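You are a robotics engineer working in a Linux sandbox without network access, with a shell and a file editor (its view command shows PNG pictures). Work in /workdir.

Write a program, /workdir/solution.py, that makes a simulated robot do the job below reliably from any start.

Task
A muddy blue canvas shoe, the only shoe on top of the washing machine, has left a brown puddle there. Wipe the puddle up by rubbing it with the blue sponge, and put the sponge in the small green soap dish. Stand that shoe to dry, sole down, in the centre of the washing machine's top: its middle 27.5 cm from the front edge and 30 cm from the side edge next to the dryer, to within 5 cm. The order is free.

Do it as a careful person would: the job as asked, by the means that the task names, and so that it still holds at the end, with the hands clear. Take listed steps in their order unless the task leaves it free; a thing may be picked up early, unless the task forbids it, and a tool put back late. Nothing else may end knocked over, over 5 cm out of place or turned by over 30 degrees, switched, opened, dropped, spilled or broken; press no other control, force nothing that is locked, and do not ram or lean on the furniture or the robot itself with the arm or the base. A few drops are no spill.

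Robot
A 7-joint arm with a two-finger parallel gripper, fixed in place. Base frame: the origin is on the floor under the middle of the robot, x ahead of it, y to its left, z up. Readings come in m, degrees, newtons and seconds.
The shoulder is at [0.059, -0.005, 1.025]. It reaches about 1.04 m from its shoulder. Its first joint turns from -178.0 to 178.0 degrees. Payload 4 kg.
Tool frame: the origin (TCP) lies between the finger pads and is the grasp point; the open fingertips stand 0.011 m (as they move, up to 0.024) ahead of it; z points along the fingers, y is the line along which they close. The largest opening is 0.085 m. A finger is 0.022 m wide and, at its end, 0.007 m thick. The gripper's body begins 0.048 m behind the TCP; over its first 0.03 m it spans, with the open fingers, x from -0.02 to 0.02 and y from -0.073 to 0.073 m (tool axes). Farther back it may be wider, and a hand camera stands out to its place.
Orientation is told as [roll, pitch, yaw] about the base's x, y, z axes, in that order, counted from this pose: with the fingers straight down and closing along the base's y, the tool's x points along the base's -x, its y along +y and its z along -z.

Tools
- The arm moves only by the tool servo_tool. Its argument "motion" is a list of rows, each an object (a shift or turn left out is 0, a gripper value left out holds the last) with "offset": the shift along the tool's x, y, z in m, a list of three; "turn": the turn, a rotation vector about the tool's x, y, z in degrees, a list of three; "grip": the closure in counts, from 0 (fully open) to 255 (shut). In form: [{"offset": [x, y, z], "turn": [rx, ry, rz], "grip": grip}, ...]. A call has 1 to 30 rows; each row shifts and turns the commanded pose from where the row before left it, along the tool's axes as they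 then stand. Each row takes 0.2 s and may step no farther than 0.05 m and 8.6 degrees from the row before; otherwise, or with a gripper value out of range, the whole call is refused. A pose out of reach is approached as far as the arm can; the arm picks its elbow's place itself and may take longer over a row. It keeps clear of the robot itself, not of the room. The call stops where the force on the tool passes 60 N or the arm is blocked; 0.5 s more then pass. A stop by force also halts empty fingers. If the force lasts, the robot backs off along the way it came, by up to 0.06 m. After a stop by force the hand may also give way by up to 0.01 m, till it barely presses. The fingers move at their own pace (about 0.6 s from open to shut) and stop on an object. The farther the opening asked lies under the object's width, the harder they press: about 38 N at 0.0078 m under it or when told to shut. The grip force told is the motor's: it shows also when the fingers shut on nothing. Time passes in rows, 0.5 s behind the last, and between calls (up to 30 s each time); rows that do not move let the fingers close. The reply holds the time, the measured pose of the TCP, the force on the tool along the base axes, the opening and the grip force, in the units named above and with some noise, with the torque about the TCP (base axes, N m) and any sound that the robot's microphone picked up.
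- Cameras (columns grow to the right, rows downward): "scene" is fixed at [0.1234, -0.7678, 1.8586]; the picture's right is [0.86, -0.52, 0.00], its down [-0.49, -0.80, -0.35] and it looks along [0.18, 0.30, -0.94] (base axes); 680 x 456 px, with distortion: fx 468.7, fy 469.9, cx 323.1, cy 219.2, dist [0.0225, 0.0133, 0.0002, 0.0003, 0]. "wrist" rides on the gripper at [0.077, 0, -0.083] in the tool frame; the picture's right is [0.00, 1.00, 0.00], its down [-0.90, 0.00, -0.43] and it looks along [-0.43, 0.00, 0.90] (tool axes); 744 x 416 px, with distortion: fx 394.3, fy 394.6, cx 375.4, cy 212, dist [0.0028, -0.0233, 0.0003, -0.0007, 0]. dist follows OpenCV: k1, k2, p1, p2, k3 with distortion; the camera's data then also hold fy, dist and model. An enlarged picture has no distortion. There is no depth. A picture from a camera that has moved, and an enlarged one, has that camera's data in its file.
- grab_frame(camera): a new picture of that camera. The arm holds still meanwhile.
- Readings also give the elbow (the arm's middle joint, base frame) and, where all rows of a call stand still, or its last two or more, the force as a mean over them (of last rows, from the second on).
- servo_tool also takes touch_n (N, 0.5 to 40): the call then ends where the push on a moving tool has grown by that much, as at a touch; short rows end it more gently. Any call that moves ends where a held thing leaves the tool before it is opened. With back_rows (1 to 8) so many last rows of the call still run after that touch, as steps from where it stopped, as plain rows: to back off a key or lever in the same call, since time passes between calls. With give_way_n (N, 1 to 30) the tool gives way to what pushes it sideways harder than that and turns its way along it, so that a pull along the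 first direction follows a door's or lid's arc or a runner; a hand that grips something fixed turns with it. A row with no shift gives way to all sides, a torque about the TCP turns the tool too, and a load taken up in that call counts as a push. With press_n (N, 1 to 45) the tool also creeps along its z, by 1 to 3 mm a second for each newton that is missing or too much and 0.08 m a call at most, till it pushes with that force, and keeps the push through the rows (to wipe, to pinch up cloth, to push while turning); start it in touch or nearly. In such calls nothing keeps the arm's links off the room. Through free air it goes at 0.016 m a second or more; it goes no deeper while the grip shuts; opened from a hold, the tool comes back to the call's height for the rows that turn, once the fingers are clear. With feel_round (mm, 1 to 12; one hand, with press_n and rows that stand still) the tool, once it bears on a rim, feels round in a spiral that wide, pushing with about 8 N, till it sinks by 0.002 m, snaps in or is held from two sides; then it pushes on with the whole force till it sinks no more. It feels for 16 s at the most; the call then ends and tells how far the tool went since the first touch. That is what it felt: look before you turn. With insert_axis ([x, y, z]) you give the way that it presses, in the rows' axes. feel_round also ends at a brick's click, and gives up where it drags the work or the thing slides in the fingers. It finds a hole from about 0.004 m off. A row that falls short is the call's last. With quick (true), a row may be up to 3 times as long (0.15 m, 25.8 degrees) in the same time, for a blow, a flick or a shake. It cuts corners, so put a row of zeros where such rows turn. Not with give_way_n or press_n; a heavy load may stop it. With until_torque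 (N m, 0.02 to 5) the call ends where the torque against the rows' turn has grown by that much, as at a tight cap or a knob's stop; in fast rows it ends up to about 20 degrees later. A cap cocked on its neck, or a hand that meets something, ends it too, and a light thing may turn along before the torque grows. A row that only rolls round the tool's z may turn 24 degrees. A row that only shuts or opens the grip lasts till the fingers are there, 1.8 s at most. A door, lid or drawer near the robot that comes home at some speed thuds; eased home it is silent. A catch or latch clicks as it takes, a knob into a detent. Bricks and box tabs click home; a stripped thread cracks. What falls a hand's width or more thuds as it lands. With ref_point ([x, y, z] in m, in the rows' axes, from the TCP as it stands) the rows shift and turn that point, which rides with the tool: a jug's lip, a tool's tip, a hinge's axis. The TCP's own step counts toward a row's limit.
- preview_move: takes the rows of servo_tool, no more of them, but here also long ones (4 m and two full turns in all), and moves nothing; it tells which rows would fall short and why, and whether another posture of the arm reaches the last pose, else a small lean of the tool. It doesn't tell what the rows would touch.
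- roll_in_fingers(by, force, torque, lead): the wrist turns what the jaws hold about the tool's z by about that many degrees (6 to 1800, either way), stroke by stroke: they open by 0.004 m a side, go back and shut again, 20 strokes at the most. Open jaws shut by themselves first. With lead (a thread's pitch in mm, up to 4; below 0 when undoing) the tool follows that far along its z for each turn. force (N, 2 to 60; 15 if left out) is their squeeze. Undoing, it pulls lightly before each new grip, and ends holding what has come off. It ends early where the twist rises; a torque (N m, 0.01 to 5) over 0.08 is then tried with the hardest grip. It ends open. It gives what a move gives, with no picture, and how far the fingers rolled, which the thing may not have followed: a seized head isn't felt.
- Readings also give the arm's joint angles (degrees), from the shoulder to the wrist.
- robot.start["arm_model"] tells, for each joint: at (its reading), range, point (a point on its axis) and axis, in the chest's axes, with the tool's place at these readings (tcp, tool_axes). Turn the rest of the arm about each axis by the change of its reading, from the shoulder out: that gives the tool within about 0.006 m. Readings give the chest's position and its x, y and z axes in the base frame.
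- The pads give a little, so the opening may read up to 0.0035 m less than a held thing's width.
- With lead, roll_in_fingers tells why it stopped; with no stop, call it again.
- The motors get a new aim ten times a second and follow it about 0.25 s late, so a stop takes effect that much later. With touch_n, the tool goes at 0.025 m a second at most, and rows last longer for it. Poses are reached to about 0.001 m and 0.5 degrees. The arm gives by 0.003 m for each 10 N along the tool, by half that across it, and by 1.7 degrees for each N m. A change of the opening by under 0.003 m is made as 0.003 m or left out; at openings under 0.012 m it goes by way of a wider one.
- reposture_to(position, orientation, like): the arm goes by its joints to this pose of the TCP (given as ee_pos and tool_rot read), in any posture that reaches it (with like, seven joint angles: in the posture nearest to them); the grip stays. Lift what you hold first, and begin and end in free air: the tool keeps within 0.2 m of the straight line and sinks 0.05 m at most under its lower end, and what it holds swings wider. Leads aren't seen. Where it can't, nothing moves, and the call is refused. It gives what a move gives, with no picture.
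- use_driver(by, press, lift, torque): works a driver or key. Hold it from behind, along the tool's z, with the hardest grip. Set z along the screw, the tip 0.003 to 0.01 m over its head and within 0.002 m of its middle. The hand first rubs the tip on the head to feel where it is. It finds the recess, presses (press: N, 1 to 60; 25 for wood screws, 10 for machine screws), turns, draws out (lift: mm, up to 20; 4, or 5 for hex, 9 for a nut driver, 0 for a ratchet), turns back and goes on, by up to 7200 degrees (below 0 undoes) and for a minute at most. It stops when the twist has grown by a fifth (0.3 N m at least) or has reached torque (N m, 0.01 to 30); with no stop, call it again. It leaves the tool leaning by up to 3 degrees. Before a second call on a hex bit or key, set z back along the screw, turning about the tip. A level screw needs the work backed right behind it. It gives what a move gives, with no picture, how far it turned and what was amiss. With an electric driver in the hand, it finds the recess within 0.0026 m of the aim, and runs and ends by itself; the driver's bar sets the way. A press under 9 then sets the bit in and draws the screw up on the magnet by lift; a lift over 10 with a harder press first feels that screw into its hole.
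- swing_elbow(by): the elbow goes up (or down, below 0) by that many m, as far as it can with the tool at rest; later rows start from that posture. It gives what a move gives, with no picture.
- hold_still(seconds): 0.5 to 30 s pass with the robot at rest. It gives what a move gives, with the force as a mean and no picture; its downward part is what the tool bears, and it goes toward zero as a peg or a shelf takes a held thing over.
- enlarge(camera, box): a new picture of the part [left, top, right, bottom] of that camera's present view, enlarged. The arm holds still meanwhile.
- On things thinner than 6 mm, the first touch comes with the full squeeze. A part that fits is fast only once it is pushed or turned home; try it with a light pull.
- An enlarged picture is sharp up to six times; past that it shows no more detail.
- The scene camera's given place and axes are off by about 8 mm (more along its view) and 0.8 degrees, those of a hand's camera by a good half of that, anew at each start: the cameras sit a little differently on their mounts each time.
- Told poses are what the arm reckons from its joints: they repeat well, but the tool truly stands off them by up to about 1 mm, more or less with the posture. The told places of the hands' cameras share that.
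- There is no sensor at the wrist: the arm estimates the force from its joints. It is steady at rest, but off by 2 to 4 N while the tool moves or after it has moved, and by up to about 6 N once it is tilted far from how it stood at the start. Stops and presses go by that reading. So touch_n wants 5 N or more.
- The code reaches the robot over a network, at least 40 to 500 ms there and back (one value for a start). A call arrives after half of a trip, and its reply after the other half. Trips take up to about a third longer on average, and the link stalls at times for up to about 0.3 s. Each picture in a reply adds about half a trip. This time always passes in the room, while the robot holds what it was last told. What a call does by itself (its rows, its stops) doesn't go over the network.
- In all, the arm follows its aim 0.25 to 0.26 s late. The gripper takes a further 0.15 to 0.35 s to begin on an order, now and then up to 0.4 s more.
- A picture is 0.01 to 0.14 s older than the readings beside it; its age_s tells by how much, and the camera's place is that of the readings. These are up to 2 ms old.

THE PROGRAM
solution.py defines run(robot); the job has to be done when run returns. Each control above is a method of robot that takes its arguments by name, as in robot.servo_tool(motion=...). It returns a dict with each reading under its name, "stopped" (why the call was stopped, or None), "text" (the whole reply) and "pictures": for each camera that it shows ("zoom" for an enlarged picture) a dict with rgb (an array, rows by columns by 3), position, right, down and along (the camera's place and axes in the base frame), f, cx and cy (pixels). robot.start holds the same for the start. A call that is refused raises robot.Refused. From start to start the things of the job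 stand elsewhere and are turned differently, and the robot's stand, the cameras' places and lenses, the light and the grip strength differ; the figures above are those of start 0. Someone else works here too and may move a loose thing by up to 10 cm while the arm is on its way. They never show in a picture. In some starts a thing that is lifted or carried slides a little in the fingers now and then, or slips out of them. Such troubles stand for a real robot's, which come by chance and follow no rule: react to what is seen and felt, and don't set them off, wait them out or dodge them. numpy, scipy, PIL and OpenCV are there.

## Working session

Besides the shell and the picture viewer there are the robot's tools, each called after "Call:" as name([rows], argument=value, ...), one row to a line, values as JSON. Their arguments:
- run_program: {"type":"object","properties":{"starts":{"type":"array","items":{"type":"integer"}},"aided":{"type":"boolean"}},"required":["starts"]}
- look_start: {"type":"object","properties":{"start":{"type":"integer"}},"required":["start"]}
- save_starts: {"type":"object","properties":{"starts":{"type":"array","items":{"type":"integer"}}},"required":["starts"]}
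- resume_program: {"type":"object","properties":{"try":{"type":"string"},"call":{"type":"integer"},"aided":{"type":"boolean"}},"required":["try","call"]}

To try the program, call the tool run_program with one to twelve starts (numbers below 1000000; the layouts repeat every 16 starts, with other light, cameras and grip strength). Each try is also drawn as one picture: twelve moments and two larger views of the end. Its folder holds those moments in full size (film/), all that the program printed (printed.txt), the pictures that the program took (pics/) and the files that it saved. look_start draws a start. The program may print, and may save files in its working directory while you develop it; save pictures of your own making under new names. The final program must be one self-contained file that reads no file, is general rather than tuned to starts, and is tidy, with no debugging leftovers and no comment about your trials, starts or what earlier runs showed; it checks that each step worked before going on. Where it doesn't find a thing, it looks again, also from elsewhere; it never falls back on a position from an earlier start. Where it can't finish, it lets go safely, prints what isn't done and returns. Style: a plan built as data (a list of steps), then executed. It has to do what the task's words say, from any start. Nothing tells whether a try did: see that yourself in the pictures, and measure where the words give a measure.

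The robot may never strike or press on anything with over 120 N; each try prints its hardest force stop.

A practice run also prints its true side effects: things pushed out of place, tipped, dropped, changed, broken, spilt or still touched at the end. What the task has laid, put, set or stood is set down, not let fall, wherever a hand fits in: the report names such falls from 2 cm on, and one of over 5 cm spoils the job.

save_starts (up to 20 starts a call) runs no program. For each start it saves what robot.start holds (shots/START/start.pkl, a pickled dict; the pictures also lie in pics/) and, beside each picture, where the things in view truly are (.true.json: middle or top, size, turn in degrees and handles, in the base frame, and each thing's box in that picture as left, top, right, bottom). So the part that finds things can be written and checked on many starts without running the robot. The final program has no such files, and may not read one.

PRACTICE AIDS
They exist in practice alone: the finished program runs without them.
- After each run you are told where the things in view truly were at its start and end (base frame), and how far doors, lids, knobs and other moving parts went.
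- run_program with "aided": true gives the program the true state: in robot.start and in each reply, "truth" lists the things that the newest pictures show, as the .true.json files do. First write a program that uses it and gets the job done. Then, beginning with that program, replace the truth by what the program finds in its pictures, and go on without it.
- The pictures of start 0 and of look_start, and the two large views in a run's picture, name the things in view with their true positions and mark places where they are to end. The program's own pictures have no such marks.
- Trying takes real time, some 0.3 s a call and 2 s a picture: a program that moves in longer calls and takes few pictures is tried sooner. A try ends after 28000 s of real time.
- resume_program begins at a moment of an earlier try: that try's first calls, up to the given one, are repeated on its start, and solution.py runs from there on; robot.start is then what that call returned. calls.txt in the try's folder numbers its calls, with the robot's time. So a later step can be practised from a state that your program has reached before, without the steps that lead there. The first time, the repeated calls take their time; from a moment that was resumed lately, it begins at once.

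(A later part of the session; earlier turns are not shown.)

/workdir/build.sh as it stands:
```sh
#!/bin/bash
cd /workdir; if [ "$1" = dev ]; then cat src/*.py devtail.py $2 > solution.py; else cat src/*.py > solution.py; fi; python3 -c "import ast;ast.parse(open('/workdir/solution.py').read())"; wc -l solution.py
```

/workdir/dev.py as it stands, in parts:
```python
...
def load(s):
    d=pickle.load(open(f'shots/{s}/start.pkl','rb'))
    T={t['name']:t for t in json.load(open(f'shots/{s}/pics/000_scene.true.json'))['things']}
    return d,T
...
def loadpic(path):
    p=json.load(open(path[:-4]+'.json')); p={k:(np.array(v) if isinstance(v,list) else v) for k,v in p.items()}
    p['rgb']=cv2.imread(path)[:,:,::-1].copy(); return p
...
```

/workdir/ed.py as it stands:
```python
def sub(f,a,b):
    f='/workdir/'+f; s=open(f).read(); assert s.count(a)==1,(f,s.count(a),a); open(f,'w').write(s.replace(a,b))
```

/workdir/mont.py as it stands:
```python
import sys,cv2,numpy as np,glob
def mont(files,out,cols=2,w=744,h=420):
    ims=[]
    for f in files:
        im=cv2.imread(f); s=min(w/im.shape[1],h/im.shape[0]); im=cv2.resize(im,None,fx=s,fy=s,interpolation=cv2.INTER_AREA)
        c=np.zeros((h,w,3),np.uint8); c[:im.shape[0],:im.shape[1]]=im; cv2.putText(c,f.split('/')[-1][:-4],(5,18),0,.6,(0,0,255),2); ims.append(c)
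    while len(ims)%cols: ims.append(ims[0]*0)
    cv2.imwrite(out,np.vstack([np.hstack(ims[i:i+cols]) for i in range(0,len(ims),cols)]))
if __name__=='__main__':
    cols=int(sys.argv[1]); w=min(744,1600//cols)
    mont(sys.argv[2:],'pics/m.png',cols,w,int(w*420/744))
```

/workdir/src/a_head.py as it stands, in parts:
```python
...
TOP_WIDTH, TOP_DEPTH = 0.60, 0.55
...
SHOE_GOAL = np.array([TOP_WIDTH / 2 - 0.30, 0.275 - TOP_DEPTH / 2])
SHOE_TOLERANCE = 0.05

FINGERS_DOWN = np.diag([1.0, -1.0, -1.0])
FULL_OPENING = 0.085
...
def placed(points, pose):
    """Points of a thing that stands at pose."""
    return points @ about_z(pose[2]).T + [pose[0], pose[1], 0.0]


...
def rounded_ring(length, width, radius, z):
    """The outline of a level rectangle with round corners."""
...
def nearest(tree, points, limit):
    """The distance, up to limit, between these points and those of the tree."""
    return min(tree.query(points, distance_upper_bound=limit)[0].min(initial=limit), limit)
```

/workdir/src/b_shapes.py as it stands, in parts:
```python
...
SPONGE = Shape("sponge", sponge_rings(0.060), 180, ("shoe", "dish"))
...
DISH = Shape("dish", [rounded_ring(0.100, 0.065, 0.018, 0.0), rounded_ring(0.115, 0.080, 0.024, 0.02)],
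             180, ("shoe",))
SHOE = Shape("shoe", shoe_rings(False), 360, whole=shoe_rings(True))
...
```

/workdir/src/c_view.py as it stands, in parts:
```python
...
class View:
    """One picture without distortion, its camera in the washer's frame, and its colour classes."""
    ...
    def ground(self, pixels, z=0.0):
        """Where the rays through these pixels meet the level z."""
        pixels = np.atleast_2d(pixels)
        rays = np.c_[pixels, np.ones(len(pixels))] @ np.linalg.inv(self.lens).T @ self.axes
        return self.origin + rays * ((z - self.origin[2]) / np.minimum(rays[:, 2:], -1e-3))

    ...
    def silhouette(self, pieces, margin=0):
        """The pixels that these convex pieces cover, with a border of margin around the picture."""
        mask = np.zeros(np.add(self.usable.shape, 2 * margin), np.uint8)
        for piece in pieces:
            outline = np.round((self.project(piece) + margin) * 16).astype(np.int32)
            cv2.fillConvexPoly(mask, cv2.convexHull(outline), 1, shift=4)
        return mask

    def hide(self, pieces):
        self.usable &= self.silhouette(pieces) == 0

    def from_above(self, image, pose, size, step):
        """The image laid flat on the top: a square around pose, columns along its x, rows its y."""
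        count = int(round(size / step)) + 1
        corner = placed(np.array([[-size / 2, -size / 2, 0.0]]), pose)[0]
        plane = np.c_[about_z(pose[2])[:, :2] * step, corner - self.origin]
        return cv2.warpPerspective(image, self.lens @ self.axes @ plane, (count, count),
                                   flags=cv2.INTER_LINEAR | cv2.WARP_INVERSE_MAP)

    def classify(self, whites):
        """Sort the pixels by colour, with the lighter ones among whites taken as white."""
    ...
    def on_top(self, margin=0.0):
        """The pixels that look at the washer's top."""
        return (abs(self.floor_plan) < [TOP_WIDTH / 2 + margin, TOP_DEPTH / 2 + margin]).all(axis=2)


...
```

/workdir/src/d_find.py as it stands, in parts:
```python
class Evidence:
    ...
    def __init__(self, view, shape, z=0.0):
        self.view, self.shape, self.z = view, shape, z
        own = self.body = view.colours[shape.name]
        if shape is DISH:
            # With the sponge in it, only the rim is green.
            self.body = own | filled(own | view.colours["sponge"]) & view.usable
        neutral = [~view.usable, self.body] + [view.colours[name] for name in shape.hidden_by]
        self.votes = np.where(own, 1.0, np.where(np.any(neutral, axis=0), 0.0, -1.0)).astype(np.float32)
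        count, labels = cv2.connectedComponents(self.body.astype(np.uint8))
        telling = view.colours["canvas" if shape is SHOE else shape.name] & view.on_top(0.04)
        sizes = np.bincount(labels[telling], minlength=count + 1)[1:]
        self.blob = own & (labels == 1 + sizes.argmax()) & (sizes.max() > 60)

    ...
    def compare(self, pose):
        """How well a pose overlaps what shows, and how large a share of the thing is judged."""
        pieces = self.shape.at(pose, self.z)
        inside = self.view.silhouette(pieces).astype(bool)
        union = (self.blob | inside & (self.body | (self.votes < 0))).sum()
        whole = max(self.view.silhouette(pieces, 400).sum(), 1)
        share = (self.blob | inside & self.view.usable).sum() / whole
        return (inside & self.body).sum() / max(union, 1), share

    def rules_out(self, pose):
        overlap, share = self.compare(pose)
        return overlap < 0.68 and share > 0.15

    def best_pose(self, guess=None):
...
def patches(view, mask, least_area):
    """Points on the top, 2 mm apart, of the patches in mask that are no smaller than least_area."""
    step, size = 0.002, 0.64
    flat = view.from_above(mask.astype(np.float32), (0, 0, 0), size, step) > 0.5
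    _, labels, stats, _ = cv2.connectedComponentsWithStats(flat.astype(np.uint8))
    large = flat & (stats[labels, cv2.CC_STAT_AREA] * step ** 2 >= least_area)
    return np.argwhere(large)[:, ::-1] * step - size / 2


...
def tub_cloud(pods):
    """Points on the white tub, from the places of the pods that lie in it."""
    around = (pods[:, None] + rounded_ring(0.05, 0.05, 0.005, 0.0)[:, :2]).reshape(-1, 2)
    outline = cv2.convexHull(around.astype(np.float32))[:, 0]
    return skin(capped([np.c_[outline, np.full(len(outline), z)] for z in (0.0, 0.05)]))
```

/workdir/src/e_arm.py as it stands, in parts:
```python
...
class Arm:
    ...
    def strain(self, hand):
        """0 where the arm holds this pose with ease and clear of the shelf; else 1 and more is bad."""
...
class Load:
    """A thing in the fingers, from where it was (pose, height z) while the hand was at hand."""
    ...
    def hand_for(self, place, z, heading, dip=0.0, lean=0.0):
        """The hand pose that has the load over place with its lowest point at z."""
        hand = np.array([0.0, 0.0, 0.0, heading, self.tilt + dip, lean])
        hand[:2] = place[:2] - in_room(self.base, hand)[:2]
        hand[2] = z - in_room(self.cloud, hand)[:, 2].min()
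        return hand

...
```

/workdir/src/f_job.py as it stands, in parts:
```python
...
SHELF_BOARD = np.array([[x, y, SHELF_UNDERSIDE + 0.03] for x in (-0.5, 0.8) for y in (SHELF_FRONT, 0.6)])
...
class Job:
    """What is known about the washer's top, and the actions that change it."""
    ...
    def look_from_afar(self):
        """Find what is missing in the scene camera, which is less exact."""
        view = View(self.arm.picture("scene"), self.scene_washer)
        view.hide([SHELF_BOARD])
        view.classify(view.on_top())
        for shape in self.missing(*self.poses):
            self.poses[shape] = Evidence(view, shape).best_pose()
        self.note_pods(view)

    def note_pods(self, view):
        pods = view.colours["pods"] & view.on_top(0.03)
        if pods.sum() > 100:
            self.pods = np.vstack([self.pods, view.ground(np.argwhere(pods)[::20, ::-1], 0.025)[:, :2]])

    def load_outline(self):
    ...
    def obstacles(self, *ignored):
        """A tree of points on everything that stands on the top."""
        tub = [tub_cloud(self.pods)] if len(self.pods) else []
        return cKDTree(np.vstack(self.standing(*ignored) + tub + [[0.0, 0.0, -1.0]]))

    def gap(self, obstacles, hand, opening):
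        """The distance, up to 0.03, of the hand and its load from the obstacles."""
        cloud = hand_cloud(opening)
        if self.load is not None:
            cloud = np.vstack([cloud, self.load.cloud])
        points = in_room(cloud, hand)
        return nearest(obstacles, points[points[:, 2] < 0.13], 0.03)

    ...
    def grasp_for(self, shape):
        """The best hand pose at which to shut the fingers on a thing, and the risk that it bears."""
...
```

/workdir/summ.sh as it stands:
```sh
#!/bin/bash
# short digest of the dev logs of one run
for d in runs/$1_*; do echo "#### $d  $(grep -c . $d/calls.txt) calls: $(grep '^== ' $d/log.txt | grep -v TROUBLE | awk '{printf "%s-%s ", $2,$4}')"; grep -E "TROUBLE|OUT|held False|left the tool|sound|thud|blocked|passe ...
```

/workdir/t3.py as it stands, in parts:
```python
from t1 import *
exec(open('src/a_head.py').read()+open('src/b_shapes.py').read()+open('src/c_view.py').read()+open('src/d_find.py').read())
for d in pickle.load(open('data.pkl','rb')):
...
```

Call:
run_program(starts=[112,115,116,118,120,121,122,124,126,127], aided=true)

```text
start 112: the program ran to its end; ended at 133 s after 69 calls; force stops 0; side effects: none; picture: runs/013_start112/film.png
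truly, at the start (base frame, m): blue sponge middle [0.262, -0.714, 0.865]; soap dish middle [0.526, -0.597, 0.86], turned 108.0 degrees; canvas shoe middle [0.127, -0.735, 0.897], turned 135.0 degrees; washer top top [0.35, -0.661, 0.85], turned -135.0 degrees; washer soap drawer middle [0.341, -0.39, 0.77], slid to 0.0 (shut 0.0, open 0.2); laundry door middle [0.426, 0.052, 1.051], slid to 0.89 (shut 0.0, open 0.895); washer program dial middle [0.149, -0.453, 0.776], turned to -0.0 degrees (shut 0.0, open 315.0)
truly, at the end (base frame, m): blue sponge middle [0.525, -0.595, 0.869]; soap dish middle [0.526, -0.597, 0.86], turned 108.0 degrees; canvas shoe middle [0.348, -0.664, 0.897], turned 132.0 degrees; washer program dial middle [0.149, -0.453, 0.776], turned to -0.0 degrees (shut 0.0, open 315.0); washer soap drawer middle [0.341, -0.39, 0.77], slid to 0.0 (shut 0.0, open 0.2); stain remover middle [0.436, -0.756, 1.385], turned -135.0 degrees; stain remover middle [0.491, -0.699, 1.385], turned -134.0 degrees
truly, parts that move: washer soap drawer slides from 0 (shut) to 200 (open) mm: 0 at the start, 0 to 0 on the way, 0 at the end; laundry door slides from 0 (shut) to 895 (open) mm: 890 at the start, 890 to 890 on the way, 890 at the end; washer program dial turns from 0 (shut) to 315 (open) degrees: -0 at the start, -0 to -0 on the way, -0 at the end; dryer water tank slides from 0 (shut) to 200 (open) mm: 0 at the start, 0 to 0 on the way, 0 at the end
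done

start 115: the program ran to its end; ended at 138 s after 79 calls; force stops 0; side effects: none; picture: runs/013_start115/film.png
truly, at the start (base frame, m): blue sponge middle [0.227, -0.679, 0.865]; soap dish middle [0.461, -0.629, 0.86], turned 13.0 degrees; canvas shoe middle [0.092, -0.7, 0.897], turned 135.0 degrees; washer top top [0.315, -0.626, 0.85], turned -135.0 degrees; washer power button middle [0.01, -0.533, 0.76], slid to -0.0 (shut 0.0, open 0.002); washer program dial middle [0.114, -0.418, 0.776], turned to -0.0 degrees (shut 0.0, open 315.0); washer start button middle [-0.064, -0.607, 0.76], slid to -0.0 (shut 0.0, open 0.002)
truly, at the end (base frame, m): blue sponge middle [0.459, -0.629, 0.869]; soap dish middle [0.461, -0.629, 0.86], turned 13.0 degrees; canvas shoe middle [0.31, -0.627, 0.897], turned 65.0 degrees; washer program dial middle [0.114, -0.418, 0.776], turned to -0.0 degrees (shut 0.0, open 315.0); washer soap drawer middle [0.306, -0.355, 0.77], slid to 0.0 (shut 0.0, open 0.2); stain remover middle [0.401, -0.72, 1.385], turned -135.0 degrees; stain remover middle [0.456, -0.663, 1.385], turned -134.0 degrees
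truly, parts that move: washer power button slides from 0 (shut) to 2 (open) mm: -0 at the start, -0 to -0 on the way, -0 at the end; washer program dial turns from 0 (shut) to 315 (open) degrees: -0 at the start, -0 to -0 on the way, -0 at the end; washer start button slides from 0 (shut) to 2 (open) mm: -0 at the start, -0 to -0 on the way, -0 at the end; washer soap drawer slides from 0 (shut) to 200 (open) mm: 0 at the start, 0 to 0 on the way, 0 at the end; dryer water tank slides from 0 (shut) to 200 (open) mm: 0 at the start, 0 to 0 on the way, 0 at the end
done

start 116: the program ran to its end; ended at 148 s after 69 calls; force stops 0; side effects: none; picture: runs/013_start116/film.png
truly, at the start (base frame, m): blue sponge middle [0.262, -0.714, 0.865]; soap dish middle [0.549, -0.562, 0.86], turned -155.0 degrees; canvas shoe middle [0.127, -0.735, 0.897], turned 135.0 degrees; washer top top [0.35, -0.661, 0.85], turned -135.0 degrees; washer program dial middle [0.149, -0.453, 0.776], turned to -0.0 degrees (shut 0.0, open 315.0); washer power button middle [0.045, -0.568, 0.76], slid to -0.0 (shut 0.0, open 0.002); washer start button middle [-0.029, -0.643, 0.76], slid to -0.0 (shut 0.0, open 0.002)
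truly, at the end (base frame, m): blue sponge middle [0.547, -0.563, 0.869]; soap dish middle [0.548, -0.563, 0.86], turned -154.0 degrees; canvas shoe middle [0.35, -0.663, 0.897], turned 132.0 degrees; washer program dial middle [0.149, -0.453, 0.776], turned to -0.0 degrees (shut 0.0, open 315.0); washer soap drawer middle [0.341, -0.39, 0.77], slid to 0.0 (shut 0.0, open 0.2); stain remover middle [0.436, -0.756, 1.385], turned -135.0 degrees; stain remover middle [0.491, -0.699, 1.385], turned -134.0 degrees
truly, parts that move: washer program dial turns from 0 (shut) to 315 (open) degrees: -0 at the start, -0 to -0 on the way, -0 at the end; washer power button slides from 0 (shut) to 2 (open) mm: -0 at the start, -0 to -0 on the way, -0 at the end; washer start button slides from 0 (shut) to 2 (open) mm: -0 at the start, -0 to -0 on the way, -0 at the end; washer soap drawer slides from 0 (shut) to 200 (open) mm: 0 at the start, 0 to 0 on the way, 0 at the end; dryer water tank slides from 0 (shut) to 200 (open) mm: 0 at the start, 0 to 0 on the way, 0 at the end
done

start 118: the program ran to its end; ended at 128 s after 68 calls; force stops 0; side effects: none; picture: runs/013_start118/film.png
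truly, at the start (base frame, m): blue sponge middle [0.262, -0.714, 0.865]; soap dish middle [0.398, -0.578, 0.86], turned 101.0 degrees; canvas shoe middle [0.128, -0.735, 0.897], turned 135.0 degrees; washer top top [0.35, -0.661, 0.85], turned -135.0 degrees; washer program dial middle [0.149, -0.453, 0.776], turned to -0.0 degrees (shut 0.0, open 315.0); washer soap drawer middle [0.341, -0.39, 0.77], slid to 0.0 (shut 0.0, open 0.2)
truly, at the end (base frame, m): blue sponge middle [0.398, -0.576, 0.869]; soap dish middle [0.398, -0.577, 0.86], turned 101.0 degrees; canvas shoe middle [0.337, -0.67, 0.897], turned 134.0 degrees; washer program dial middle [0.149, -0.453, 0.776], turned to -0.0 degrees (shut 0.0, open 315.0); washer soap drawer middle [0.341, -0.39, 0.77], slid to 0.0 (shut 0.0, open 0.2)
truly, parts that move: washer program dial turns from 0 (shut) to 315 (open) degrees: -0 at the start, -0 to -0 on the way, -0 at the end; washer soap drawer slides from 0 (shut) to 200 (open) mm: 0 at the start, 0 to 0 on the way, 0 at the end
done

start 120: the program ran to its end; ended at 124 s after 68 calls; force stops 0; side effects: none; picture: runs/013_start120/film.png
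truly, at the start (base frame, m): blue sponge middle [0.226, -0.679, 0.865]; soap dish middle [0.389, -0.577, 0.86], turned -116.0 degrees; canvas shoe middle [0.092, -0.7, 0.897], turned 135.0 degrees; washer top top [0.315, -0.626, 0.85], turned -135.0 degrees; laundry door middle [0.391, 0.087, 1.051], slid to 0.89 (shut 0.0, open 0.895); washer soap drawer middle [0.306, -0.355, 0.77], slid to 0.0 (shut 0.0, open 0.2); washer program dial middle [0.114, -0.418, 0.776], turned to -0.0 degrees (shut 0.0, open 315.0)
truly, at the end (base frame, m): blue sponge middle [0.391, -0.576, 0.869]; soap dish middle [0.389, -0.577, 0.86], turned -116.0 degrees; canvas shoe middle [0.296, -0.636, 0.897], turned 133.0 degrees; washer top top [0.315, -0.626, 0.85], turned -135.0 degrees; washer program dial middle [0.114, -0.418, 0.776], turned to -0.0 degrees (shut 0.0, open 315.0); washer soap drawer middle [0.306, -0.355, 0.77], slid to 0.0 (shut 0.0, open 0.2); stain remover middle [0.401, -0.72, 1.385], turned -135.0 degrees; stain remover middle [0.456, -0.663, 1.385], turned -134.0 degrees
truly, parts that move: laundry door slides from 0 (shut) to 895 (open) mm: 890 at the start, 890 to 890 on the way, 890 at the end; washer soap drawer slides from 0 (shut) to 200 (open) mm: 0 at the start, 0 to 0 on the way, 0 at the end; washer program dial turns from 0 (shut) to 315 (open) degrees: -0 at the start, -0 to -0 on the way, -0 at the end; dryer water tank slides from 0 (shut) to 200 (open) mm: 0 at the start, 0 to 0 on the way, 0 at the end
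done

start 121: the program ran to its end; ended at 123 s after 75 calls; force stops 0; side effects: none; picture: runs/013_start121/film.png
truly, at the start (base frame, m): blue sponge middle [0.227, -0.679, 0.865]; soap dish middle [0.37, -0.344, 0.86], turned 81.0 degrees; canvas shoe middle [0.092, -0.7, 0.897], turned 135.0 degrees; washer top top [0.315, -0.626, 0.85], turned -135.0 degrees; washer power button middle [0.01, -0.533, 0.76], slid to -0.0 (shut 0.0, open 0.002); washer start button middle [-0.064, -0.607, 0.76], slid to -0.0 (shut 0.0, open 0.002); washer program dial middle [0.114, -0.418, 0.776], turned to -0.0 degrees (shut 0.0, open 315.0)
truly, at the end (base frame, m): blue sponge middle [0.37, -0.342, 0.869]; soap dish middle [0.37, -0.344, 0.86], turned 81.0 degrees; canvas shoe middle [0.317, -0.621, 0.897], turned 134.0 degrees; washer program dial middle [0.114, -0.418, 0.776], turned to -0.0 degrees (shut 0.0, open 315.0); washer soap drawer middle [0.306, -0.355, 0.77], slid to 0.0 (shut 0.0, open 0.2); stain remover middle [0.401, -0.72, 1.385], turned -135.0 degrees; stain remover middle [0.456, -0.663, 1.385], turned -134.0 degrees
truly, parts that move: washer power button slides from 0 (shut) to 2 (open) mm: -0 at the start, -0 to -0 on the way, -0 at the end; washer start button slides from 0 (shut) to 2 (open) mm: -0 at the start, -0 to -0 on the way, -0 at the end; washer program dial turns from 0 (shut) to 315 (open) degrees: -0 at the start, -0 to -0 on the way, -0 at the end; washer soap drawer slides from 0 (shut) to 200 (open) mm: 0 at the start, 0 to 0 on the way, 0 at the end; dryer water tank slides from 0 (shut) to 200 (open) mm: 0 at the start, 0 to 0 on the way, 0 at the end; laundry door slides from 0 (shut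) to 895 (open) mm: 890 at the start, 890 to 890 on the way, 890 at the end
done

start 122: the program ran to its end; ended at 146 s after 75 calls; force stops 0; side effects: none; picture: runs/013_start122/film.png
truly, at the start (base frame, m): blue sponge middle [0.227, -0.679, 0.865]; soap dish middle [0.355, -0.479, 0.86], turned -24.0 degrees; canvas shoe middle [0.092, -0.7, 0.897], turned 135.0 degrees; washer top top [0.315, -0.626, 0.85], turned -135.0 degrees; washer program dial middle [0.114, -0.418, 0.776], turned to -0.0 degrees (shut 0.0, open 315.0); washer soap drawer middle [0.306, -0.355, 0.77], slid to 0.0 (shut 0.0, open 0.2)
truly, at the end (base frame, m): blue sponge middle [0.351, -0.48, 0.869]; soap dish middle [0.354, -0.479, 0.86], turned -24.0 degrees; canvas shoe middle [0.309, -0.63, 0.897], turned 135.0 degrees; washer program dial middle [0.114, -0.418, 0.776], turned to -0.0 degrees (shut 0.0, open 315.0); washer soap drawer middle [0.306, -0.355, 0.77], slid to 0.0 (shut 0.0, open 0.2)
truly, parts that move: washer program dial turns from 0 (shut) to 315 (open) degrees: -0 at the start, -0 to -0 on the way, -0 at the end; washer soap drawer slides from 0 (shut) to 200 (open) mm: 0 at the start, 0 to 0 on the way, 0 at the end; dryer water tank slides from 0 (shut) to 200 (open) mm: 0 at the start, 0 to 0 on the way, 0 at the end
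done

start 124: the program ran to its end; ended at 122 s after 71 calls; force stops 0; side effects: none; picture: runs/013_start124/film.png
truly, at the start (base frame, m): blue sponge middle [0.227, -0.679, 0.865]; soap dish middle [0.447, -0.607, 0.86], turned 141.0 degrees; canvas shoe middle [0.092, -0.7, 0.897], turned 135.0 degrees; washer top top [0.315, -0.626, 0.85], turned -135.0 degrees; washer program dial middle [0.114, -0.418, 0.776], turned to -0.0 degrees (shut 0.0, open 315.0); washer power button middle [0.01, -0.533, 0.76], slid to -0.0 (shut 0.0, open 0.002); washer start button middle [-0.064, -0.607, 0.76], slid to -0.0 (shut 0.0, open 0.002); washer soap drawer middle [0.306, -0.355, 0.77], slid to 0.0 (shut 0.0, open 0.2)
truly, at the end (base frame, m): blue sponge middle [0.445, -0.606, 0.869]; soap dish middle [0.447, -0.606, 0.86], turned 141.0 degrees; canvas shoe middle [0.318, -0.625, 0.897], turned 133.0 degrees; washer program dial middle [0.114, -0.418, 0.776], turned to -0.0 degrees (shut 0.0, open 315.0); washer soap drawer middle [0.306, -0.355, 0.77], slid to 0.0 (shut 0.0, open 0.2); stain remover middle [0.401, -0.72, 1.385], turned -135.0 degrees; stain remover middle [0.456, -0.663, 1.385], turned -134.0 degrees; spray starch middle [0.352, -0.779, 1.393], turned -131.0 degrees
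truly, parts that move: washer program dial turns from 0 (shut) to 315 (open) degrees: -0 at the start, -0 to -0 on the way, -0 at the end; washer power button slides from 0 (shut) to 2 (open) mm: -0 at the start, -0 to -0 on the way, -0 at the end; washer start button slides from 0 (shut) to 2 (open) mm: -0 at the start, -0 to -0 on the way, -0 at the end; washer soap drawer slides from 0 (shut) to 200 (open) mm: 0 at the start, 0 to 0 on the way, 0 at the end; dryer water tank slides from 0 (shut) to 200 (open) mm: 0 at the start, 0 to 0 on the way, 0 at the end
done

start 126: the program ran to its end; ended at 148 s after 76 calls; force stops 0; side effects: none; picture: runs/013_start126/film.png
truly, at the start (base frame, m): blue sponge middle [0.227, -0.608, 0.865]; soap dish middle [0.349, -0.31, 0.86], turned 60.0 degrees; canvas shoe middle [0.123, -0.638, 0.897], turned 136.0 degrees; washer top top [0.315, -0.555, 0.85], turned -135.0 degrees; laundry door middle [0.391, 0.158, 1.051], slid to 0.89 (shut 0.0, open 0.895); washer soap drawer middle [0.306, -0.284, 0.77], slid to 0.0 (shut 0.0, open 0.2); wool wash middle [0.585, -0.467, 1.395], turned -135.0 degrees
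truly, at the end (base frame, m): blue sponge middle [0.352, -0.309, 0.869]; soap dish middle [0.35, -0.31, 0.86], turned 60.0 degrees; canvas shoe middle [0.316, -0.553, 0.897], turned 136.0 degrees; washer program dial middle [0.114, -0.347, 0.776], turned to -0.0 degrees (shut 0.0, open 315.0); washer soap drawer middle [0.306, -0.284, 0.77], slid to 0.0 (shut 0.0, open 0.2); stain remover middle [0.401, -0.649, 1.385], turned -135.0 degrees; stain remover middle [0.456, -0.592, 1.385], turned -134.0 degrees
truly, parts that move: laundry door slides from 0 (shut) to 895 (open) mm: 890 at the start, 890 to 890 on the way, 890 at the end; washer soap drawer slides from 0 (shut) to 200 (open) mm: 0 at the start, 0 to 0 on the way, 0 at the end; washer program dial turns from 0 (shut) to 315 (open) degrees: -0 at the start, -0 to -0 on the way, -0 at the end; dryer water tank slides from 0 (shut) to 200 (open) mm: 0 at the start, 0 to 0 on the way, 0 at the end
done

start 127: the program ran to its end; ended at 131 s after 69 calls; force stops 0; side effects: none; picture: runs/013_start127/film.png
truly, at the start (base frame, m): blue sponge middle [0.191, -0.643, 0.865]; soap dish middle [0.189, -0.391, 0.86], turned -1.0 degrees; canvas shoe middle [0.071, -0.696, 0.897], turned 134.0 degrees; washer top top [0.28, -0.59, 0.85], turned -135.0 degrees; washer soap drawer middle [0.271, -0.319, 0.77], slid to 0.0 (shut 0.0, open 0.2); washer program dial middle [0.078, -0.382, 0.776], turned to -0.0 degrees (shut 0.0, open 315.0); laundry door middle [0.356, 0.123, 1.051], slid to 0.89 (shut 0.0, open 0.895)
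truly, at the end (base frame, m): blue sponge middle [0.187, -0.39, 0.869]; soap dish middle [0.189, -0.391, 0.86], turned -1.0 degrees; canvas shoe middle [0.278, -0.589, 0.897], turned 131.0 degrees; washer program dial middle [0.078, -0.382, 0.776], turned to -0.0 degrees (shut 0.0, open 315.0); washer soap drawer middle [0.271, -0.319, 0.77], slid to 0.0 (shut 0.0, open 0.2); stain remover middle [0.366, -0.685, 1.385], turned -135.0 degrees
truly, parts that move: washer soap drawer slides from 0 (shut) to 200 (open) mm: 0 at the start, 0 to 0 on the way, 0 at the end; washer program dial turns from 0 (shut) to 315 (open) degrees: -0 at the start, -0 to -0 on the way, -0 at the end; laundry door slides from 0 (shut) to 895 (open) mm: 890 at the start, 890 to 890 on the way, 890 at the end; dryer water tank slides from 0 (shut) to 200 (open) mm: 0 at the start, 0 to 0 on the way, 0 at the end
done
```

```bash
cd /workdir && ./summ.sh 013
```

```text
#### runs/013_start112  69 calls: find-washer's find-puddle pick-the wipe-the put-sponge stand-shoe draw-and let- 
   stain 0 of 1221    stain 0 of 1221 (array([ 0.0018,  0.0003, -0.0014]), np.float32(0.6837538))
#### runs/013_start115  79 calls: find-washer's find-puddle pick-the wipe-the put-sponge find-sponge, stand-shoe draw-and let- 
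       cmp shoe 0.0 1.91 OUT
       cmp shoe 0.12 1.35 OUT
   stain 0 of 1209    stain 0 of 1209 (array([-0.0056,  0.0033,  0.0001]), np.float32(0.7233641))
#### runs/013_start116  69 calls: find-washer's find-puddle pick-the wipe-the put-sponge stand-shoe draw-and let- 
   stain 0 of 1199    stain 0 of 1199 (array([-0.0053,  0.0014, -0.0036]), np.float32(0.73101544))
#### runs/013_start118  68 calls: find-washer's find-puddle pick-the wipe-the put-sponge stand-shoe draw-and let- 
   stain 0 of 1182    stain 0 of 1182 (array([-0.0025,  0.001 ,  0.0032]), np.float32(0.6884674))
#### runs/013_start120  68 calls: find-washer's find-puddle pick-the wipe-the put-sponge stand-shoe draw-and let- 
   stain 0 of 1203    stain 0 of 1203 (array([0.0075, 0.0024, 0.0006]), np.float32(0.6318227))
#### runs/013_start121  75 calls: find-washer's find-puddle pick-the wipe-the put-sponge stand-shoe draw-and let- 
       cmp shoe 0.15 1.31 OUT
   stain 0 of 1201    stain 0 of 1201 (array([-0.0027,  0.0043,  0.0058]), np.float32(0.71730924))
#### runs/013_start122  75 calls: find-washer's find-puddle pick-the wipe-the put-sponge stand-shoe draw-and let- 
       cmp shoe 0.01 1.51 OUT
   stain 0 of 1214    stain 0 of 1214 (array([-0.0017, -0.0091, -0.0007]), np.float32(0.60452664))
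#### runs/013_start124  71 calls: find-washer's find-puddle pick-the wipe-the put-sponge stand-shoe draw-and let- 
   stain 0 of 1179    stain 0 of 1179 (array([ 0.002 ,  0.0012, -0.0044]), np.float32(0.69979846))
#### runs/013_start126  76 calls: find-washer's find-puddle pick-the wipe-the put-sponge stand-shoe draw-and let- 
       cmp shoe 0.06 1.47 OUT
   stain 0 of 1191    stain 0 of 1191 (array([-0.003 ,  0.0024, -0.0038]), np.float32(0.777172))
#### runs/013_start127  69 calls: find-washer's find-puddle pick-the wipe-the put-sponge stand-shoe draw-and let- 
   stain 0 of 1185    stain 0 of 1185 (array([-0.0013,  0.0012,  0.0019]), np.float32(0.71877146))
```

View /workdir/runs/013_start115/film.png

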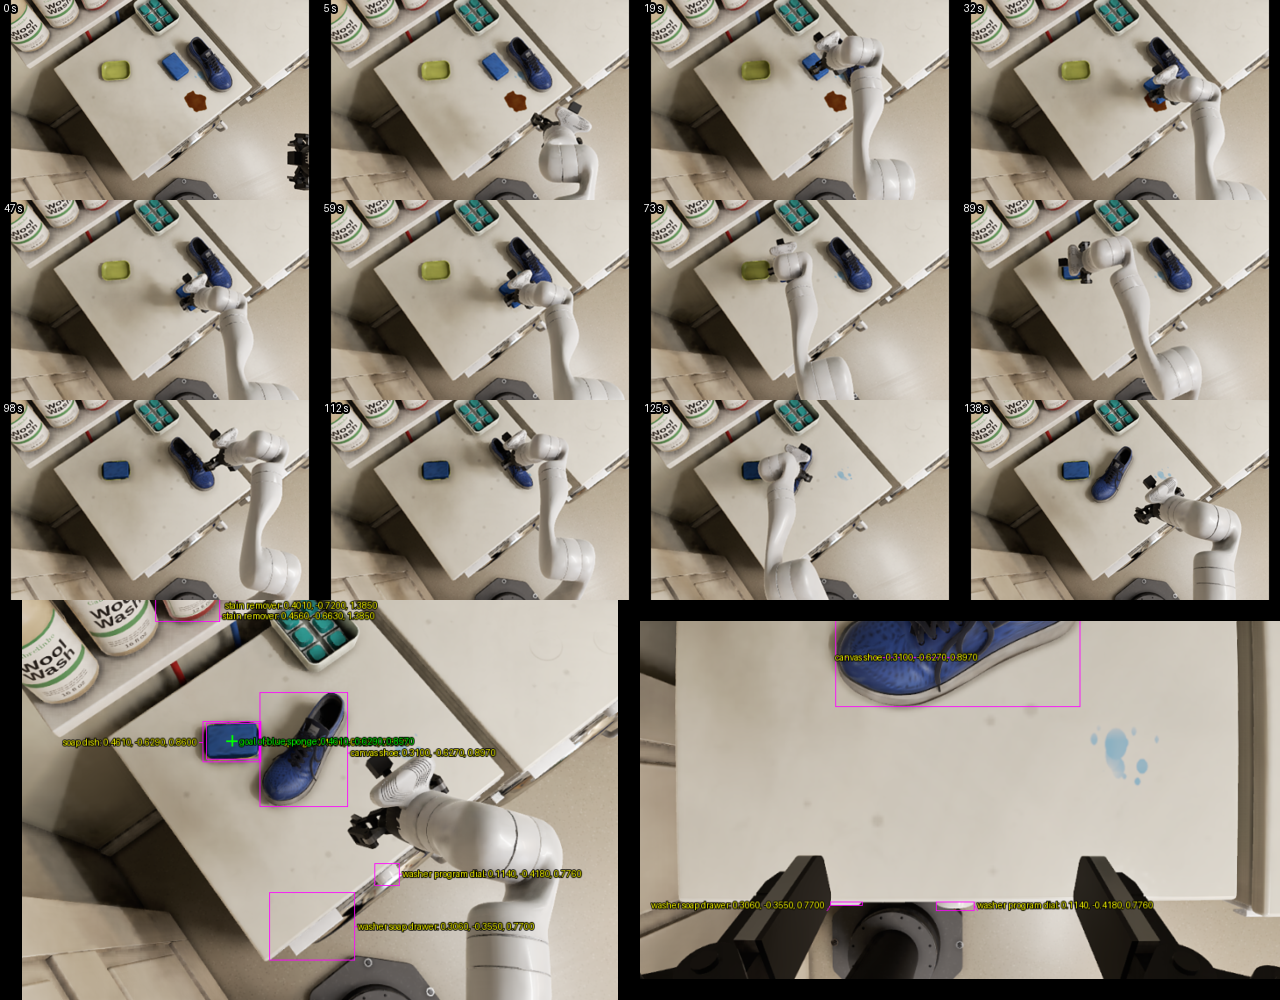

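```bash
cd /workdir && sed -n '/put the sponge/,/draw back/p' runs/013_start115/log.txt | cut -c1-200; ls runs/013_start115/pics | grep png | tr '\n' ' '
```

```text
== put the sponge in the soap dish
38   move 15  t 73.4 [-0.013  0.025  0.08  69.798 20.1   -0.094] F [0.8, 2.0, 1.7] w 0.0445 4.4 q [-62, 44, 9, 65, -9, 51, 7]  
39   pic wrist
     held True [-0.0079  0.      0.0409] 0.2 0.96  e(0.4,2.1,89) z -0.2
40   pic wrist
     look  dish [ -0.102   0.104 147.59 ] e(1,1,-1) shoe [  0.207  -0.105 269.134] e(-1,1,-1)
41   move 18  t 78.0 [ -0.057   0.057   0.081 108.759  20.085  -7.613] F [0.5, 1.3, 2.2] w 0.0445 4.5 q [-66, 47, -4, 61, -5, 52, 42]  
42   move 18  t 82.2 [ -0.102   0.091   0.081 147.081  19.905 -14.994] F [-2.1, 2.1, 0.4] w 0.0445 4.2 q [-71, 52, -18, 53, -2, 57, 78]  
43   pic wrist
     held True [-0.0079  0.      0.0409] 1.2 0.96  e(0.5,5.2,0) z 0.6
44   pic wrist
       cmp shoe 0.0 1.91 OUT
     look  dish [ -0.102   0.104 147.59 ] e(1,1,-1) shoe None
45   move 1  t 83.5 [ -0.103   0.09    0.078 146.518  20.017 -15.079] F [0.4, -1.7, 2.8] w 0.0445 4.8 q [-71, 52, -17, 54, -2, 56, 78]  
46   move 8  t 85.7 [ -0.102   0.091   0.052 146.518  20.017 -15.079] F [-1.5, 2.1, 0.0] w 0.0445 4.7 q [-71, 54, -17, 56, -2, 52, 78]  
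47   move 1 51 t 86.9 [ -0.102   0.091   0.052 146.545  19.914 -15.088] F [-1.4, 2.1, 0.2] w 0.0685 0.1 q [-71, 54, -17, 56, -2, 52, 78]  
48   move 10  t 89.5 [ -0.09    0.06    0.15  146.545  19.914 -15.088] F [1.1, 1.1, 1.9] w 0.0685 0.0 q [-74, 46, -18, 53, -3, 63, 78]  
49   pic wrist
     look  sponge [ -0.106   0.103 145.839] e(-4,2,-1) dish [ -0.105   0.104 147.307] e(-2,1,-1) shoe None
   cpu 0.8
== find the sponge, the dish and the shoe
50   pic scene
     look  sponge [ -0.106   0.103 145.839] e(-4,2,-1) dish [ -0.105   0.104 147.307] e(-2,1,-1) shoe [  0.21   -0.104 270.197] e(1,3,-0)
   cpu 0.1
== stand the shoe in the centre
  -- reach_for
  -- let_go
51   move 14  t 93.4 [ 0.209 -0.133  0.165 90.068 19.8    0.376] F [1.4, 1.1, 1.9] w 0.0685 0.1 q [-98, 45, -6, 47, -11, 75, 51]  
52   move 1 0 t 94.6 [ 0.209 -0.134  0.166 90.067 19.7    0.377] F [-0.5, -0.1, 2.6] w 0.0851 0.0 q [-98, 45, -6, 48, -11, 75, 51]  
53   pic wrist
     look  sponge [ -0.106   0.103 145.839] e(-4,2,-1) dish [ -0.105   0.104 147.307] e(-2,1,-1) shoe [  0.208  -0.105 269.78 ] e(-1,1,-0)
54   move 10  t 98.0 [ 0.208 -0.114  0.11  90.067 20.1    0.094] F [-0.8, 0.2, 3.9] w 0.0851 0.1 q [-97, 48, -6, 52, -12, 67, 52]  
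55   pic wrist
       cmp shoe 0.12 1.35 OUT
56   move 5  t 99.7 [ 0.207 -0.134  0.168 89.495 20.1   -0.376] F [-0.1, 0.3, 1.1] w 0.0851 0.1 q [-98, 44, -5, 50, -12, 73, 51]  
57   pic wrist
     look  sponge [ -0.106   0.103 145.839] e(-4,2,-1) dish [ -0.105   0.104 147.307] e(-2,1,-1) shoe [  0.155  -0.059 269.522] e(3,2,-4)
58   move 3  t 101.2 [ 0.155 -0.088  0.166 89.464 20.    -0.188] F [1.1, 1.3, 2.2] w 0.0851 0.0 q [-91, 43, -5, 52, -11, 70, 45]  
59   move 1 0 t 102.0 [ 0.155 -0.088  0.166 89.464 20.1   -0.188] F [0.7, 1.4, 2.4] w 0.0851 0.0 q [-91, 43, -5, 52, -11, 70, 45]  
60   pic wrist
     look  sponge [ -0.106   0.103 145.839] e(-4,2,-1) dish [ -0.105   0.104 147.307] e(-2,1,-1) shoe [  0.152  -0.059 272.45 ] e(-0,2,-1)
61   move 10  t 105.4 [ 0.152 -0.068  0.111 92.466 19.7    0.094] F [-0.1, 2.6, 3.0] w 0.0851 0.0 q [-90, 48, -5, 53, -11, 66, 48]  
62   pic wrist
       cmp shoe 0.92 0.79 
63   move 11  t 108.8 [ 0.152 -0.047  0.053 92.501 20.1    0.188] F [-2.9, -0.9, 3.0] w 0.0851 0.0 q [-89, 52, -6, 55, -11, 59, 48]  
64   pic wrist
       cmp shoe 0.91 0.54 
65   move 1 255 t 111.6 [ 0.152 -0.046  0.059 92.693 20.4   -0.375] F [0.9, 2.2, 4.2] w 0.0397 29.1 q [-89, 52, -6, 55, -11, 59, 48]  
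66   move 6  t 113.4 [ 0.152 -0.047  0.075 92.732 20.1    0.   ] F [-1.6, 1.7, -1.9] w 0.0336 35.0 q [-89, 51, -5, 53, -11, 62, 48]  
67   move 16  t 117.6 [ 0.084 -0.026  0.076 57.201 20.2    0.188] F [-0.7, 2.8, -1.9] w 0.0336 34.3 q [-70, 44, 10, 67, -8, 49, 2]  
68   move 16  t 121.4 [ 0.016 -0.005  0.076 22.099 19.7   -0.094] F [0.7, 0.7, -2.2] w 0.0336 34.2 q [-51, 49, 27, 60, -7, 60, -44]  
69   move 7  t 123.4 [ 0.016 -0.004  0.061 22.604 20.101  0.47 ] F [3.1, -0.1, 3.7] w 0.0336 34.3 q [-50, 49, 27, 63, -7, 57, -43]  
70   move 1 0 t 125.4 [ 0.016 -0.004  0.061 22.47  20.1    0.376] F [-0.4, 3.3, 1.2] w 0.0851 0.1 q [-50, 49, 27, 63, -7, 57, -44]  
71   move 12  t 128.3 [-0.022 -0.021  0.17  22.47  20.2    0.375] F [1.1, 1.5, 0.0] w 0.0851 0.1 q [-46, 41, 29, 58, -5, 70, -45]  
72   pic wrist
       cmp sponge 0.86 0.62 
       cmp dish 0.93 0.59 
     look  sponge [ -0.106   0.103 145.839] e(-4,2,-1) dish [ -0.105   0.104 147.307] e(-2,1,-1) shoe [   0.004   -0.004 -160.   ] e(2,2,-0)
   cpu 2.0
== draw back and look the work over
000_scene.png 000_wrist.png 001_scene.png 007_wrist.png 011_wrist.png 013_wrist.png 015_wrist.png 019_wrist.png 021_wrist.png 024_wrist.png 027_wrist.png 030_wrist.png 031_wrist.png 045_wrist.png 047_wrist.png 050_wrist.png 051_wrist.png 055_wrist.png 056_wrist.png 062_wrist.png 063_scene.png 066_wrist.png 069_wrist.png 071_wrist.png 074_wrist.png 077_wrist.png 079_wrist.png 090_wrist.png 094_wrist.png 096_wrist.png 098_wrist.png 
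```

```bash
cd /workdir && cat > t5.py <<'EOF'
import glob,re,sys
from dev import *
for f in sorted(glob.glob('src/*.py')): exec(open(f).read())
def washer_of(d):
    l=[l for l in open(d+'/log.txt') if l.startswith('   washer')][0]
    return np.array(re.findall(r'\[([^\]]*)\]',l)[0].split(),float)
if __name__=='__main__':
  for d in sorted(glob.glob('runs/01[23]_*')):
    w=washer_of(d); out=[]
    for f in sorted(glob.glob(d+'/pics/*wrist.png'))[1:]:
        v=View(loadpic(f),w); v.classify(v.on_top())
        m=v.colours['pods']&v.on_top(0.03)
        res=[]
        for mm in (m,cv2.morphologyEx(m.astype(np.uint8),cv2.MORPH_OPEN,np.ones((5,5),np.uint8))>0):
            g=v.ground(np.argwhere(mm)[:,::-1],0.025) if mm.any() else np.zeros((0,3))
            bad=(abs(g[:,:2]-[.18,.205])>[.1,.08]).any(axis=1); res.append((int(bad.sum()),int((~bad).sum())))
        if res[0][0]>30: out.append((f[-13:-10],res))
    print(d,out)
EOF
python3 t5.py; python3 mont.py 2 runs/013_start115/pics/{055,056}_wrist.png
```

```text
runs/012_start113 []
runs/012_start114 []
runs/012_start117 []
runs/012_start119 []
runs/012_start123 []
runs/012_start125 []
runs/013_start112 []
runs/013_start115 []
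runs/013_start116 []
runs/013_start118 []
runs/013_start120 []
runs/013_start121 []
runs/013_start122 []
runs/013_start124 []
runs/013_start126 []
runs/013_start127 []
```

View /workdir/pics/m.png

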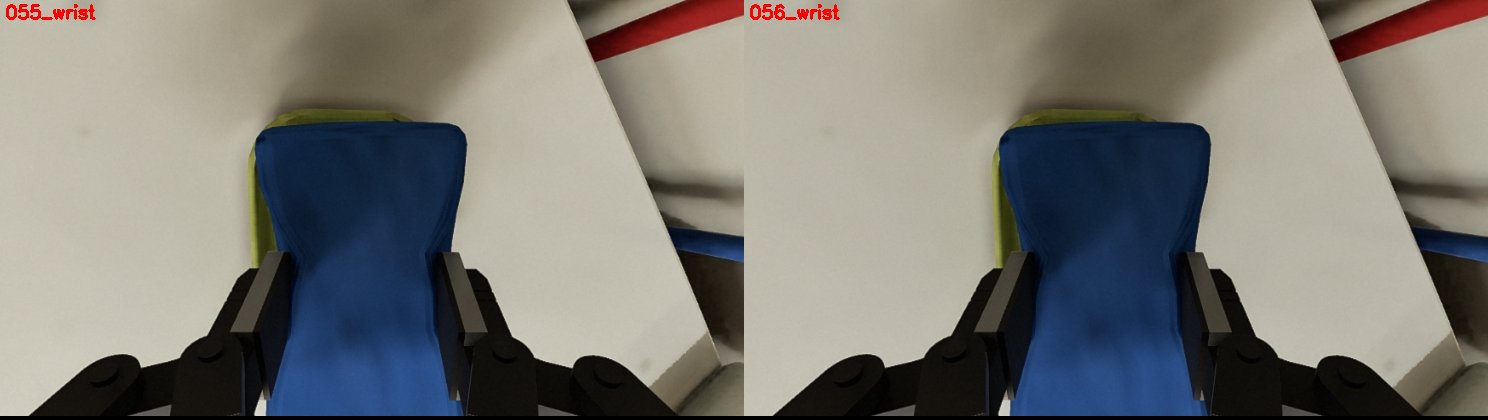

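```bash
cd /workdir && python3 - <<'EOF'
from ed import sub
sub('src/d_find.py','''        whole = max(self.view.silhouette(pieces, 400).sum(), 1)
        share = (self.blob | inside & self.view.usable).sum() / whole
''','''        share = (inside & self.view.usable).sum() / max(self.view.silhouette(pieces, 400).sum(), 1)
''')
sub('src/d_find.py','''        overlap, share = self.compare(pose)
        return overlap < 0.68 and share > 0.15
''','''        """Whether the thing is wanting at this pose, or a good part of it shows elsewhere."""
        overlap, share = self.compare(pose)
        shown = len(patches(self.view, self.blob & self.view.on_top(), 0)) * CELL ** 2 / self.shape.area
        return overlap < 0.68 and max(share, shown) > 0.15
''')
sub('src/d_find.py','''"""How well a pose overlaps what shows, and how large a share of the thing is judged."""''','''"""How well a pose overlaps what shows, and the share of the thing that is in view there."""''')
sub('src/d_find.py','view.on_top(0.04)','view.on_top()')
sub('src/d_find.py','''    """Points on the top, 2 mm apart, of the patches in mask that are no smaller than least_area."""
    step, size = 0.002, 0.64
    flat = view.from_above(mask.astype(np.float32), (0, 0, 0), size, step) > 0.5
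    _, labels, stats, _ = cv2.connectedComponentsWithStats(flat.astype(np.uint8))
    large = flat & (stats[labels, cv2.CC_STAT_AREA] * step ** 2 >= least_area)
    return np.argwhere(large)[:, ::-1] * step - size / 2
''','''    """Points on the top, one to a cell, of the patches in mask no smaller than least_area."""
    flat = view.from_above(mask.astype(np.float32), (0, 0, 0), TOP_WIDTH, CELL) > 0.5
    _, labels, stats, _ = cv2.connectedComponentsWithStats(flat.astype(np.uint8))
    large = flat & (stats[labels, cv2.CC_STAT_AREA] * CELL ** 2 >= least_area)
    return np.argwhere(large)[:, ::-1] * CELL - TOP_WIDTH / 2
''')
sub('src/a_head.py','''SHOE_TOLERANCE = 0.05
''','''SHOE_TOLERANCE = 0.05
CELL = 0.002
''')
EOF
cat > t6.py <<'EOF'
from t5 import *
class R: pass
def mkjob(run,s):
    r=R(); r.start=load(s%16)[0]; j=Job(r); j.arm.washer=washer_of(run); return j
if __name__=='__main__':
    d='runs/013_start115'; j=mkjob(d,115)
    sw=np.array(re.findall(r'\[([^\]]*)\]',[l for l in open(d+'/log.txt') if l.startswith('   washer')][0])[1].split(),float)
    v=View(loadpic(d+'/pics/063_scene.png'),sw); v.hide([SHELF_BOARD]); v.classify(v.on_top()); j.note_pods(v); print(j.pods.min(0),j.pods.max(0))
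    j.poses={SPONGE:np.array([-.106,.103,145.8]),DISH:np.array([-.105,.104,147.3]),SHOE:np.array([.152,-.059,272.45])}
    g,_=j.grasp_for(SHOE); L=Load(SHOE,g,j.poses[SHOE],0.)
    ob=j.obstacles(SHOE); low=SHOE.cloud[SHOE.cloud[:,2]<.04]
    for pose in ([0,0,272],[.015,0,272],[.02,0,272],[0,0,252],[0,0,232],[0,0,202]):
        h=L.hand_for(np.array(pose,float),0,pose[2]-L.yaw); print(pose,nearest(ob,placed(low,pose),.03),j.arm.strain(h),j.gap(ob,h,.085))
EOF
python3 t6.py
```

```text
[0.1305 0.1425] [0.2183 0.2714]
[0, 0, 272] 0.010842185702419151 0.0 0.03
[0.015, 0, 272] 0.025204360151576045 0.0 0.03
[0.02, 0, 272] 0.03 0.0 0.03
[0, 0, 252] 0.03 0.0 0.03
[0, 0, 232] 0.03 0.0 0.03
[0, 0, 202] 0.026617536332137953 0.0 0.03
```

```bash
cd /workdir && cat > t7.py <<'EOF'
from t5 import *
for d in sorted(glob.glob('runs/01[23]_*')):
    w=washer_of(d); P=[[],[]]
    sw=np.array(re.findall(r'\[([^\]]*)\]',[l for l in open(d+'/log.txt') if l.startswith('   washer')][0])[1].split(),float)
    for f in sorted(glob.glob(d+'/pics/*.png'))[2:]:
        v=View(loadpic(f),w if 'wrist' in f else sw)
        if 'scene' in f: v.hide([SHELF_BOARD])
        v.classify(v.on_top())
        m=v.colours['pods']&v.on_top(0.03)
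        for k,mm in enumerate((m,cv2.erode(m.astype(np.uint8),np.ones((5,5),np.uint8))>0)):
            if mm.sum()>(100,0)[k]: P[k].append(v.ground(np.argwhere(mm)[:,::-1],0.025)[:,:2])
    print(d,[(np.vstack(p).min(0).round(3),np.vstack(p).max(0).round(3)) for p in P])
EOF
python3 t7.py
```

```text
runs/012_start113 [(array([0.126, 0.142]), array([0.224, 0.272])), (array([0.129, 0.147]), array([0.218, 0.267]))]
runs/012_start114 [(array([-0.139,  0.035]), array([0.224, 0.274])), (array([0.125, 0.14 ]), array([0.219, 0.268]))]
runs/012_start117 [(array([-0.071, -0.07 ]), array([0.21 , 0.241])), (array([0.12 , 0.136]), array([0.206, 0.241]))]
runs/012_start119 [(array([0.128, 0.143]), array([0.227, 0.274])), (array([0.131, 0.149]), array([0.221, 0.268]))]
runs/012_start123 [(array([-0.089, -0.098]), array([0.211, 0.256])), (array([0.123, 0.14 ]), array([0.211, 0.256]))]
runs/012_start125 [(array([0.129, 0.152]), array([0.219, 0.272])), (array([0.132, 0.154]), array([0.216, 0.272]))]
runs/013_start112 [(array([0.121, 0.14 ]), array([0.223, 0.258])), (array([0.123, 0.145]), array([0.217, 0.252]))]
runs/013_start115 [(array([-0.103,  0.055]), array([0.22 , 0.272])), (array([0.129, 0.145]), array([0.215, 0.266]))]
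runs/013_start116 [(array([0.125, 0.159]), array([0.213, 0.241])), (array([0.128, 0.162]), array([0.21 , 0.241]))]
runs/013_start118 [(array([0.13 , 0.155]), array([0.219, 0.25 ])), (array([0.132, 0.158]), array([0.216, 0.25 ]))]
runs/013_start120 [(array([0.118, 0.136]), array([0.221, 0.25 ])), (array([0.121, 0.141]), array([0.216, 0.25 ]))]
runs/013_start121 [(array([0.124, 0.137]), array([0.224, 0.266])), (array([0.127, 0.142]), array([0.219, 0.261]))]
runs/013_start122 [(array([-0.084, -0.092]), array([0.218, 0.247])), (array([0.132, 0.156]), array([0.216, 0.247]))]
runs/013_start124 [(array([0.123, 0.146]), array([0.212, 0.252])), (array([0.126, 0.148]), array([0.208, 0.252]))]
runs/013_start126 [(array([0.122, 0.139]), array([0.216, 0.248])), (array([0.124, 0.143]), array([0.211, 0.248]))]
runs/013_start127 [(array([-0.068, -0.181]), array([0.223, 0.267])), (array([0.127, 0.147]), array([0.218, 0.267]))]
```

```bash
cd /workdir && python3 - <<'EOF'
from ed import sub
sub('src/f_job.py','''        pods = view.colours["pods"] & view.on_top(0.03)
        if pods.sum() > 100:
            self.pods = np.vstack([self.pods, view.ground(np.argwhere(pods)[::20, ::-1], 0.025)[:, :2]])
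''','''        pods = cv2.erode((view.colours["pods"] & view.on_top(0.03)).astype(np.uint8), None, iterations=2)
        self.pods = np.vstack([self.pods, view.ground(np.argwhere(pods)[::10, ::-1], 0.025)[:, :2]])
''')
sub('src/d_find.py','rounded_ring(0.05, 0.05, 0.005, 0.0)[:, :2]','rounded_ring(0.06, 0.06, 0.005, 0.0)[::2, :2]')
EOF
cat > pA.py <<'EOF'

_cnt=Counter()
_bs=Job.best_strokes
def _bs2(self,load):
    p,m=_bs(self,load)
    if _cnt['insp']==0: p=[p[0],(p[0]+p[1])/2]
    return p,m
Job.best_strokes=_bs2
_ip=Job.inspect_puddle
def _ip2(self,v):
    _cnt['insp']+=1; _ip(self,v)
    if self.load is None and not _cnt['rev']: _cnt['rev']=1; self.stain=self.puddle[:60]
Job.inspect_puddle=_ip2
_fw=find_washer
def find_washer(p,*a):
    _cnt['fw']+=1
    return None if _cnt['fw']==1 else _fw(p,*a)
EOF
./build.sh dev pA.py
```

```text
1326 solution.py
```

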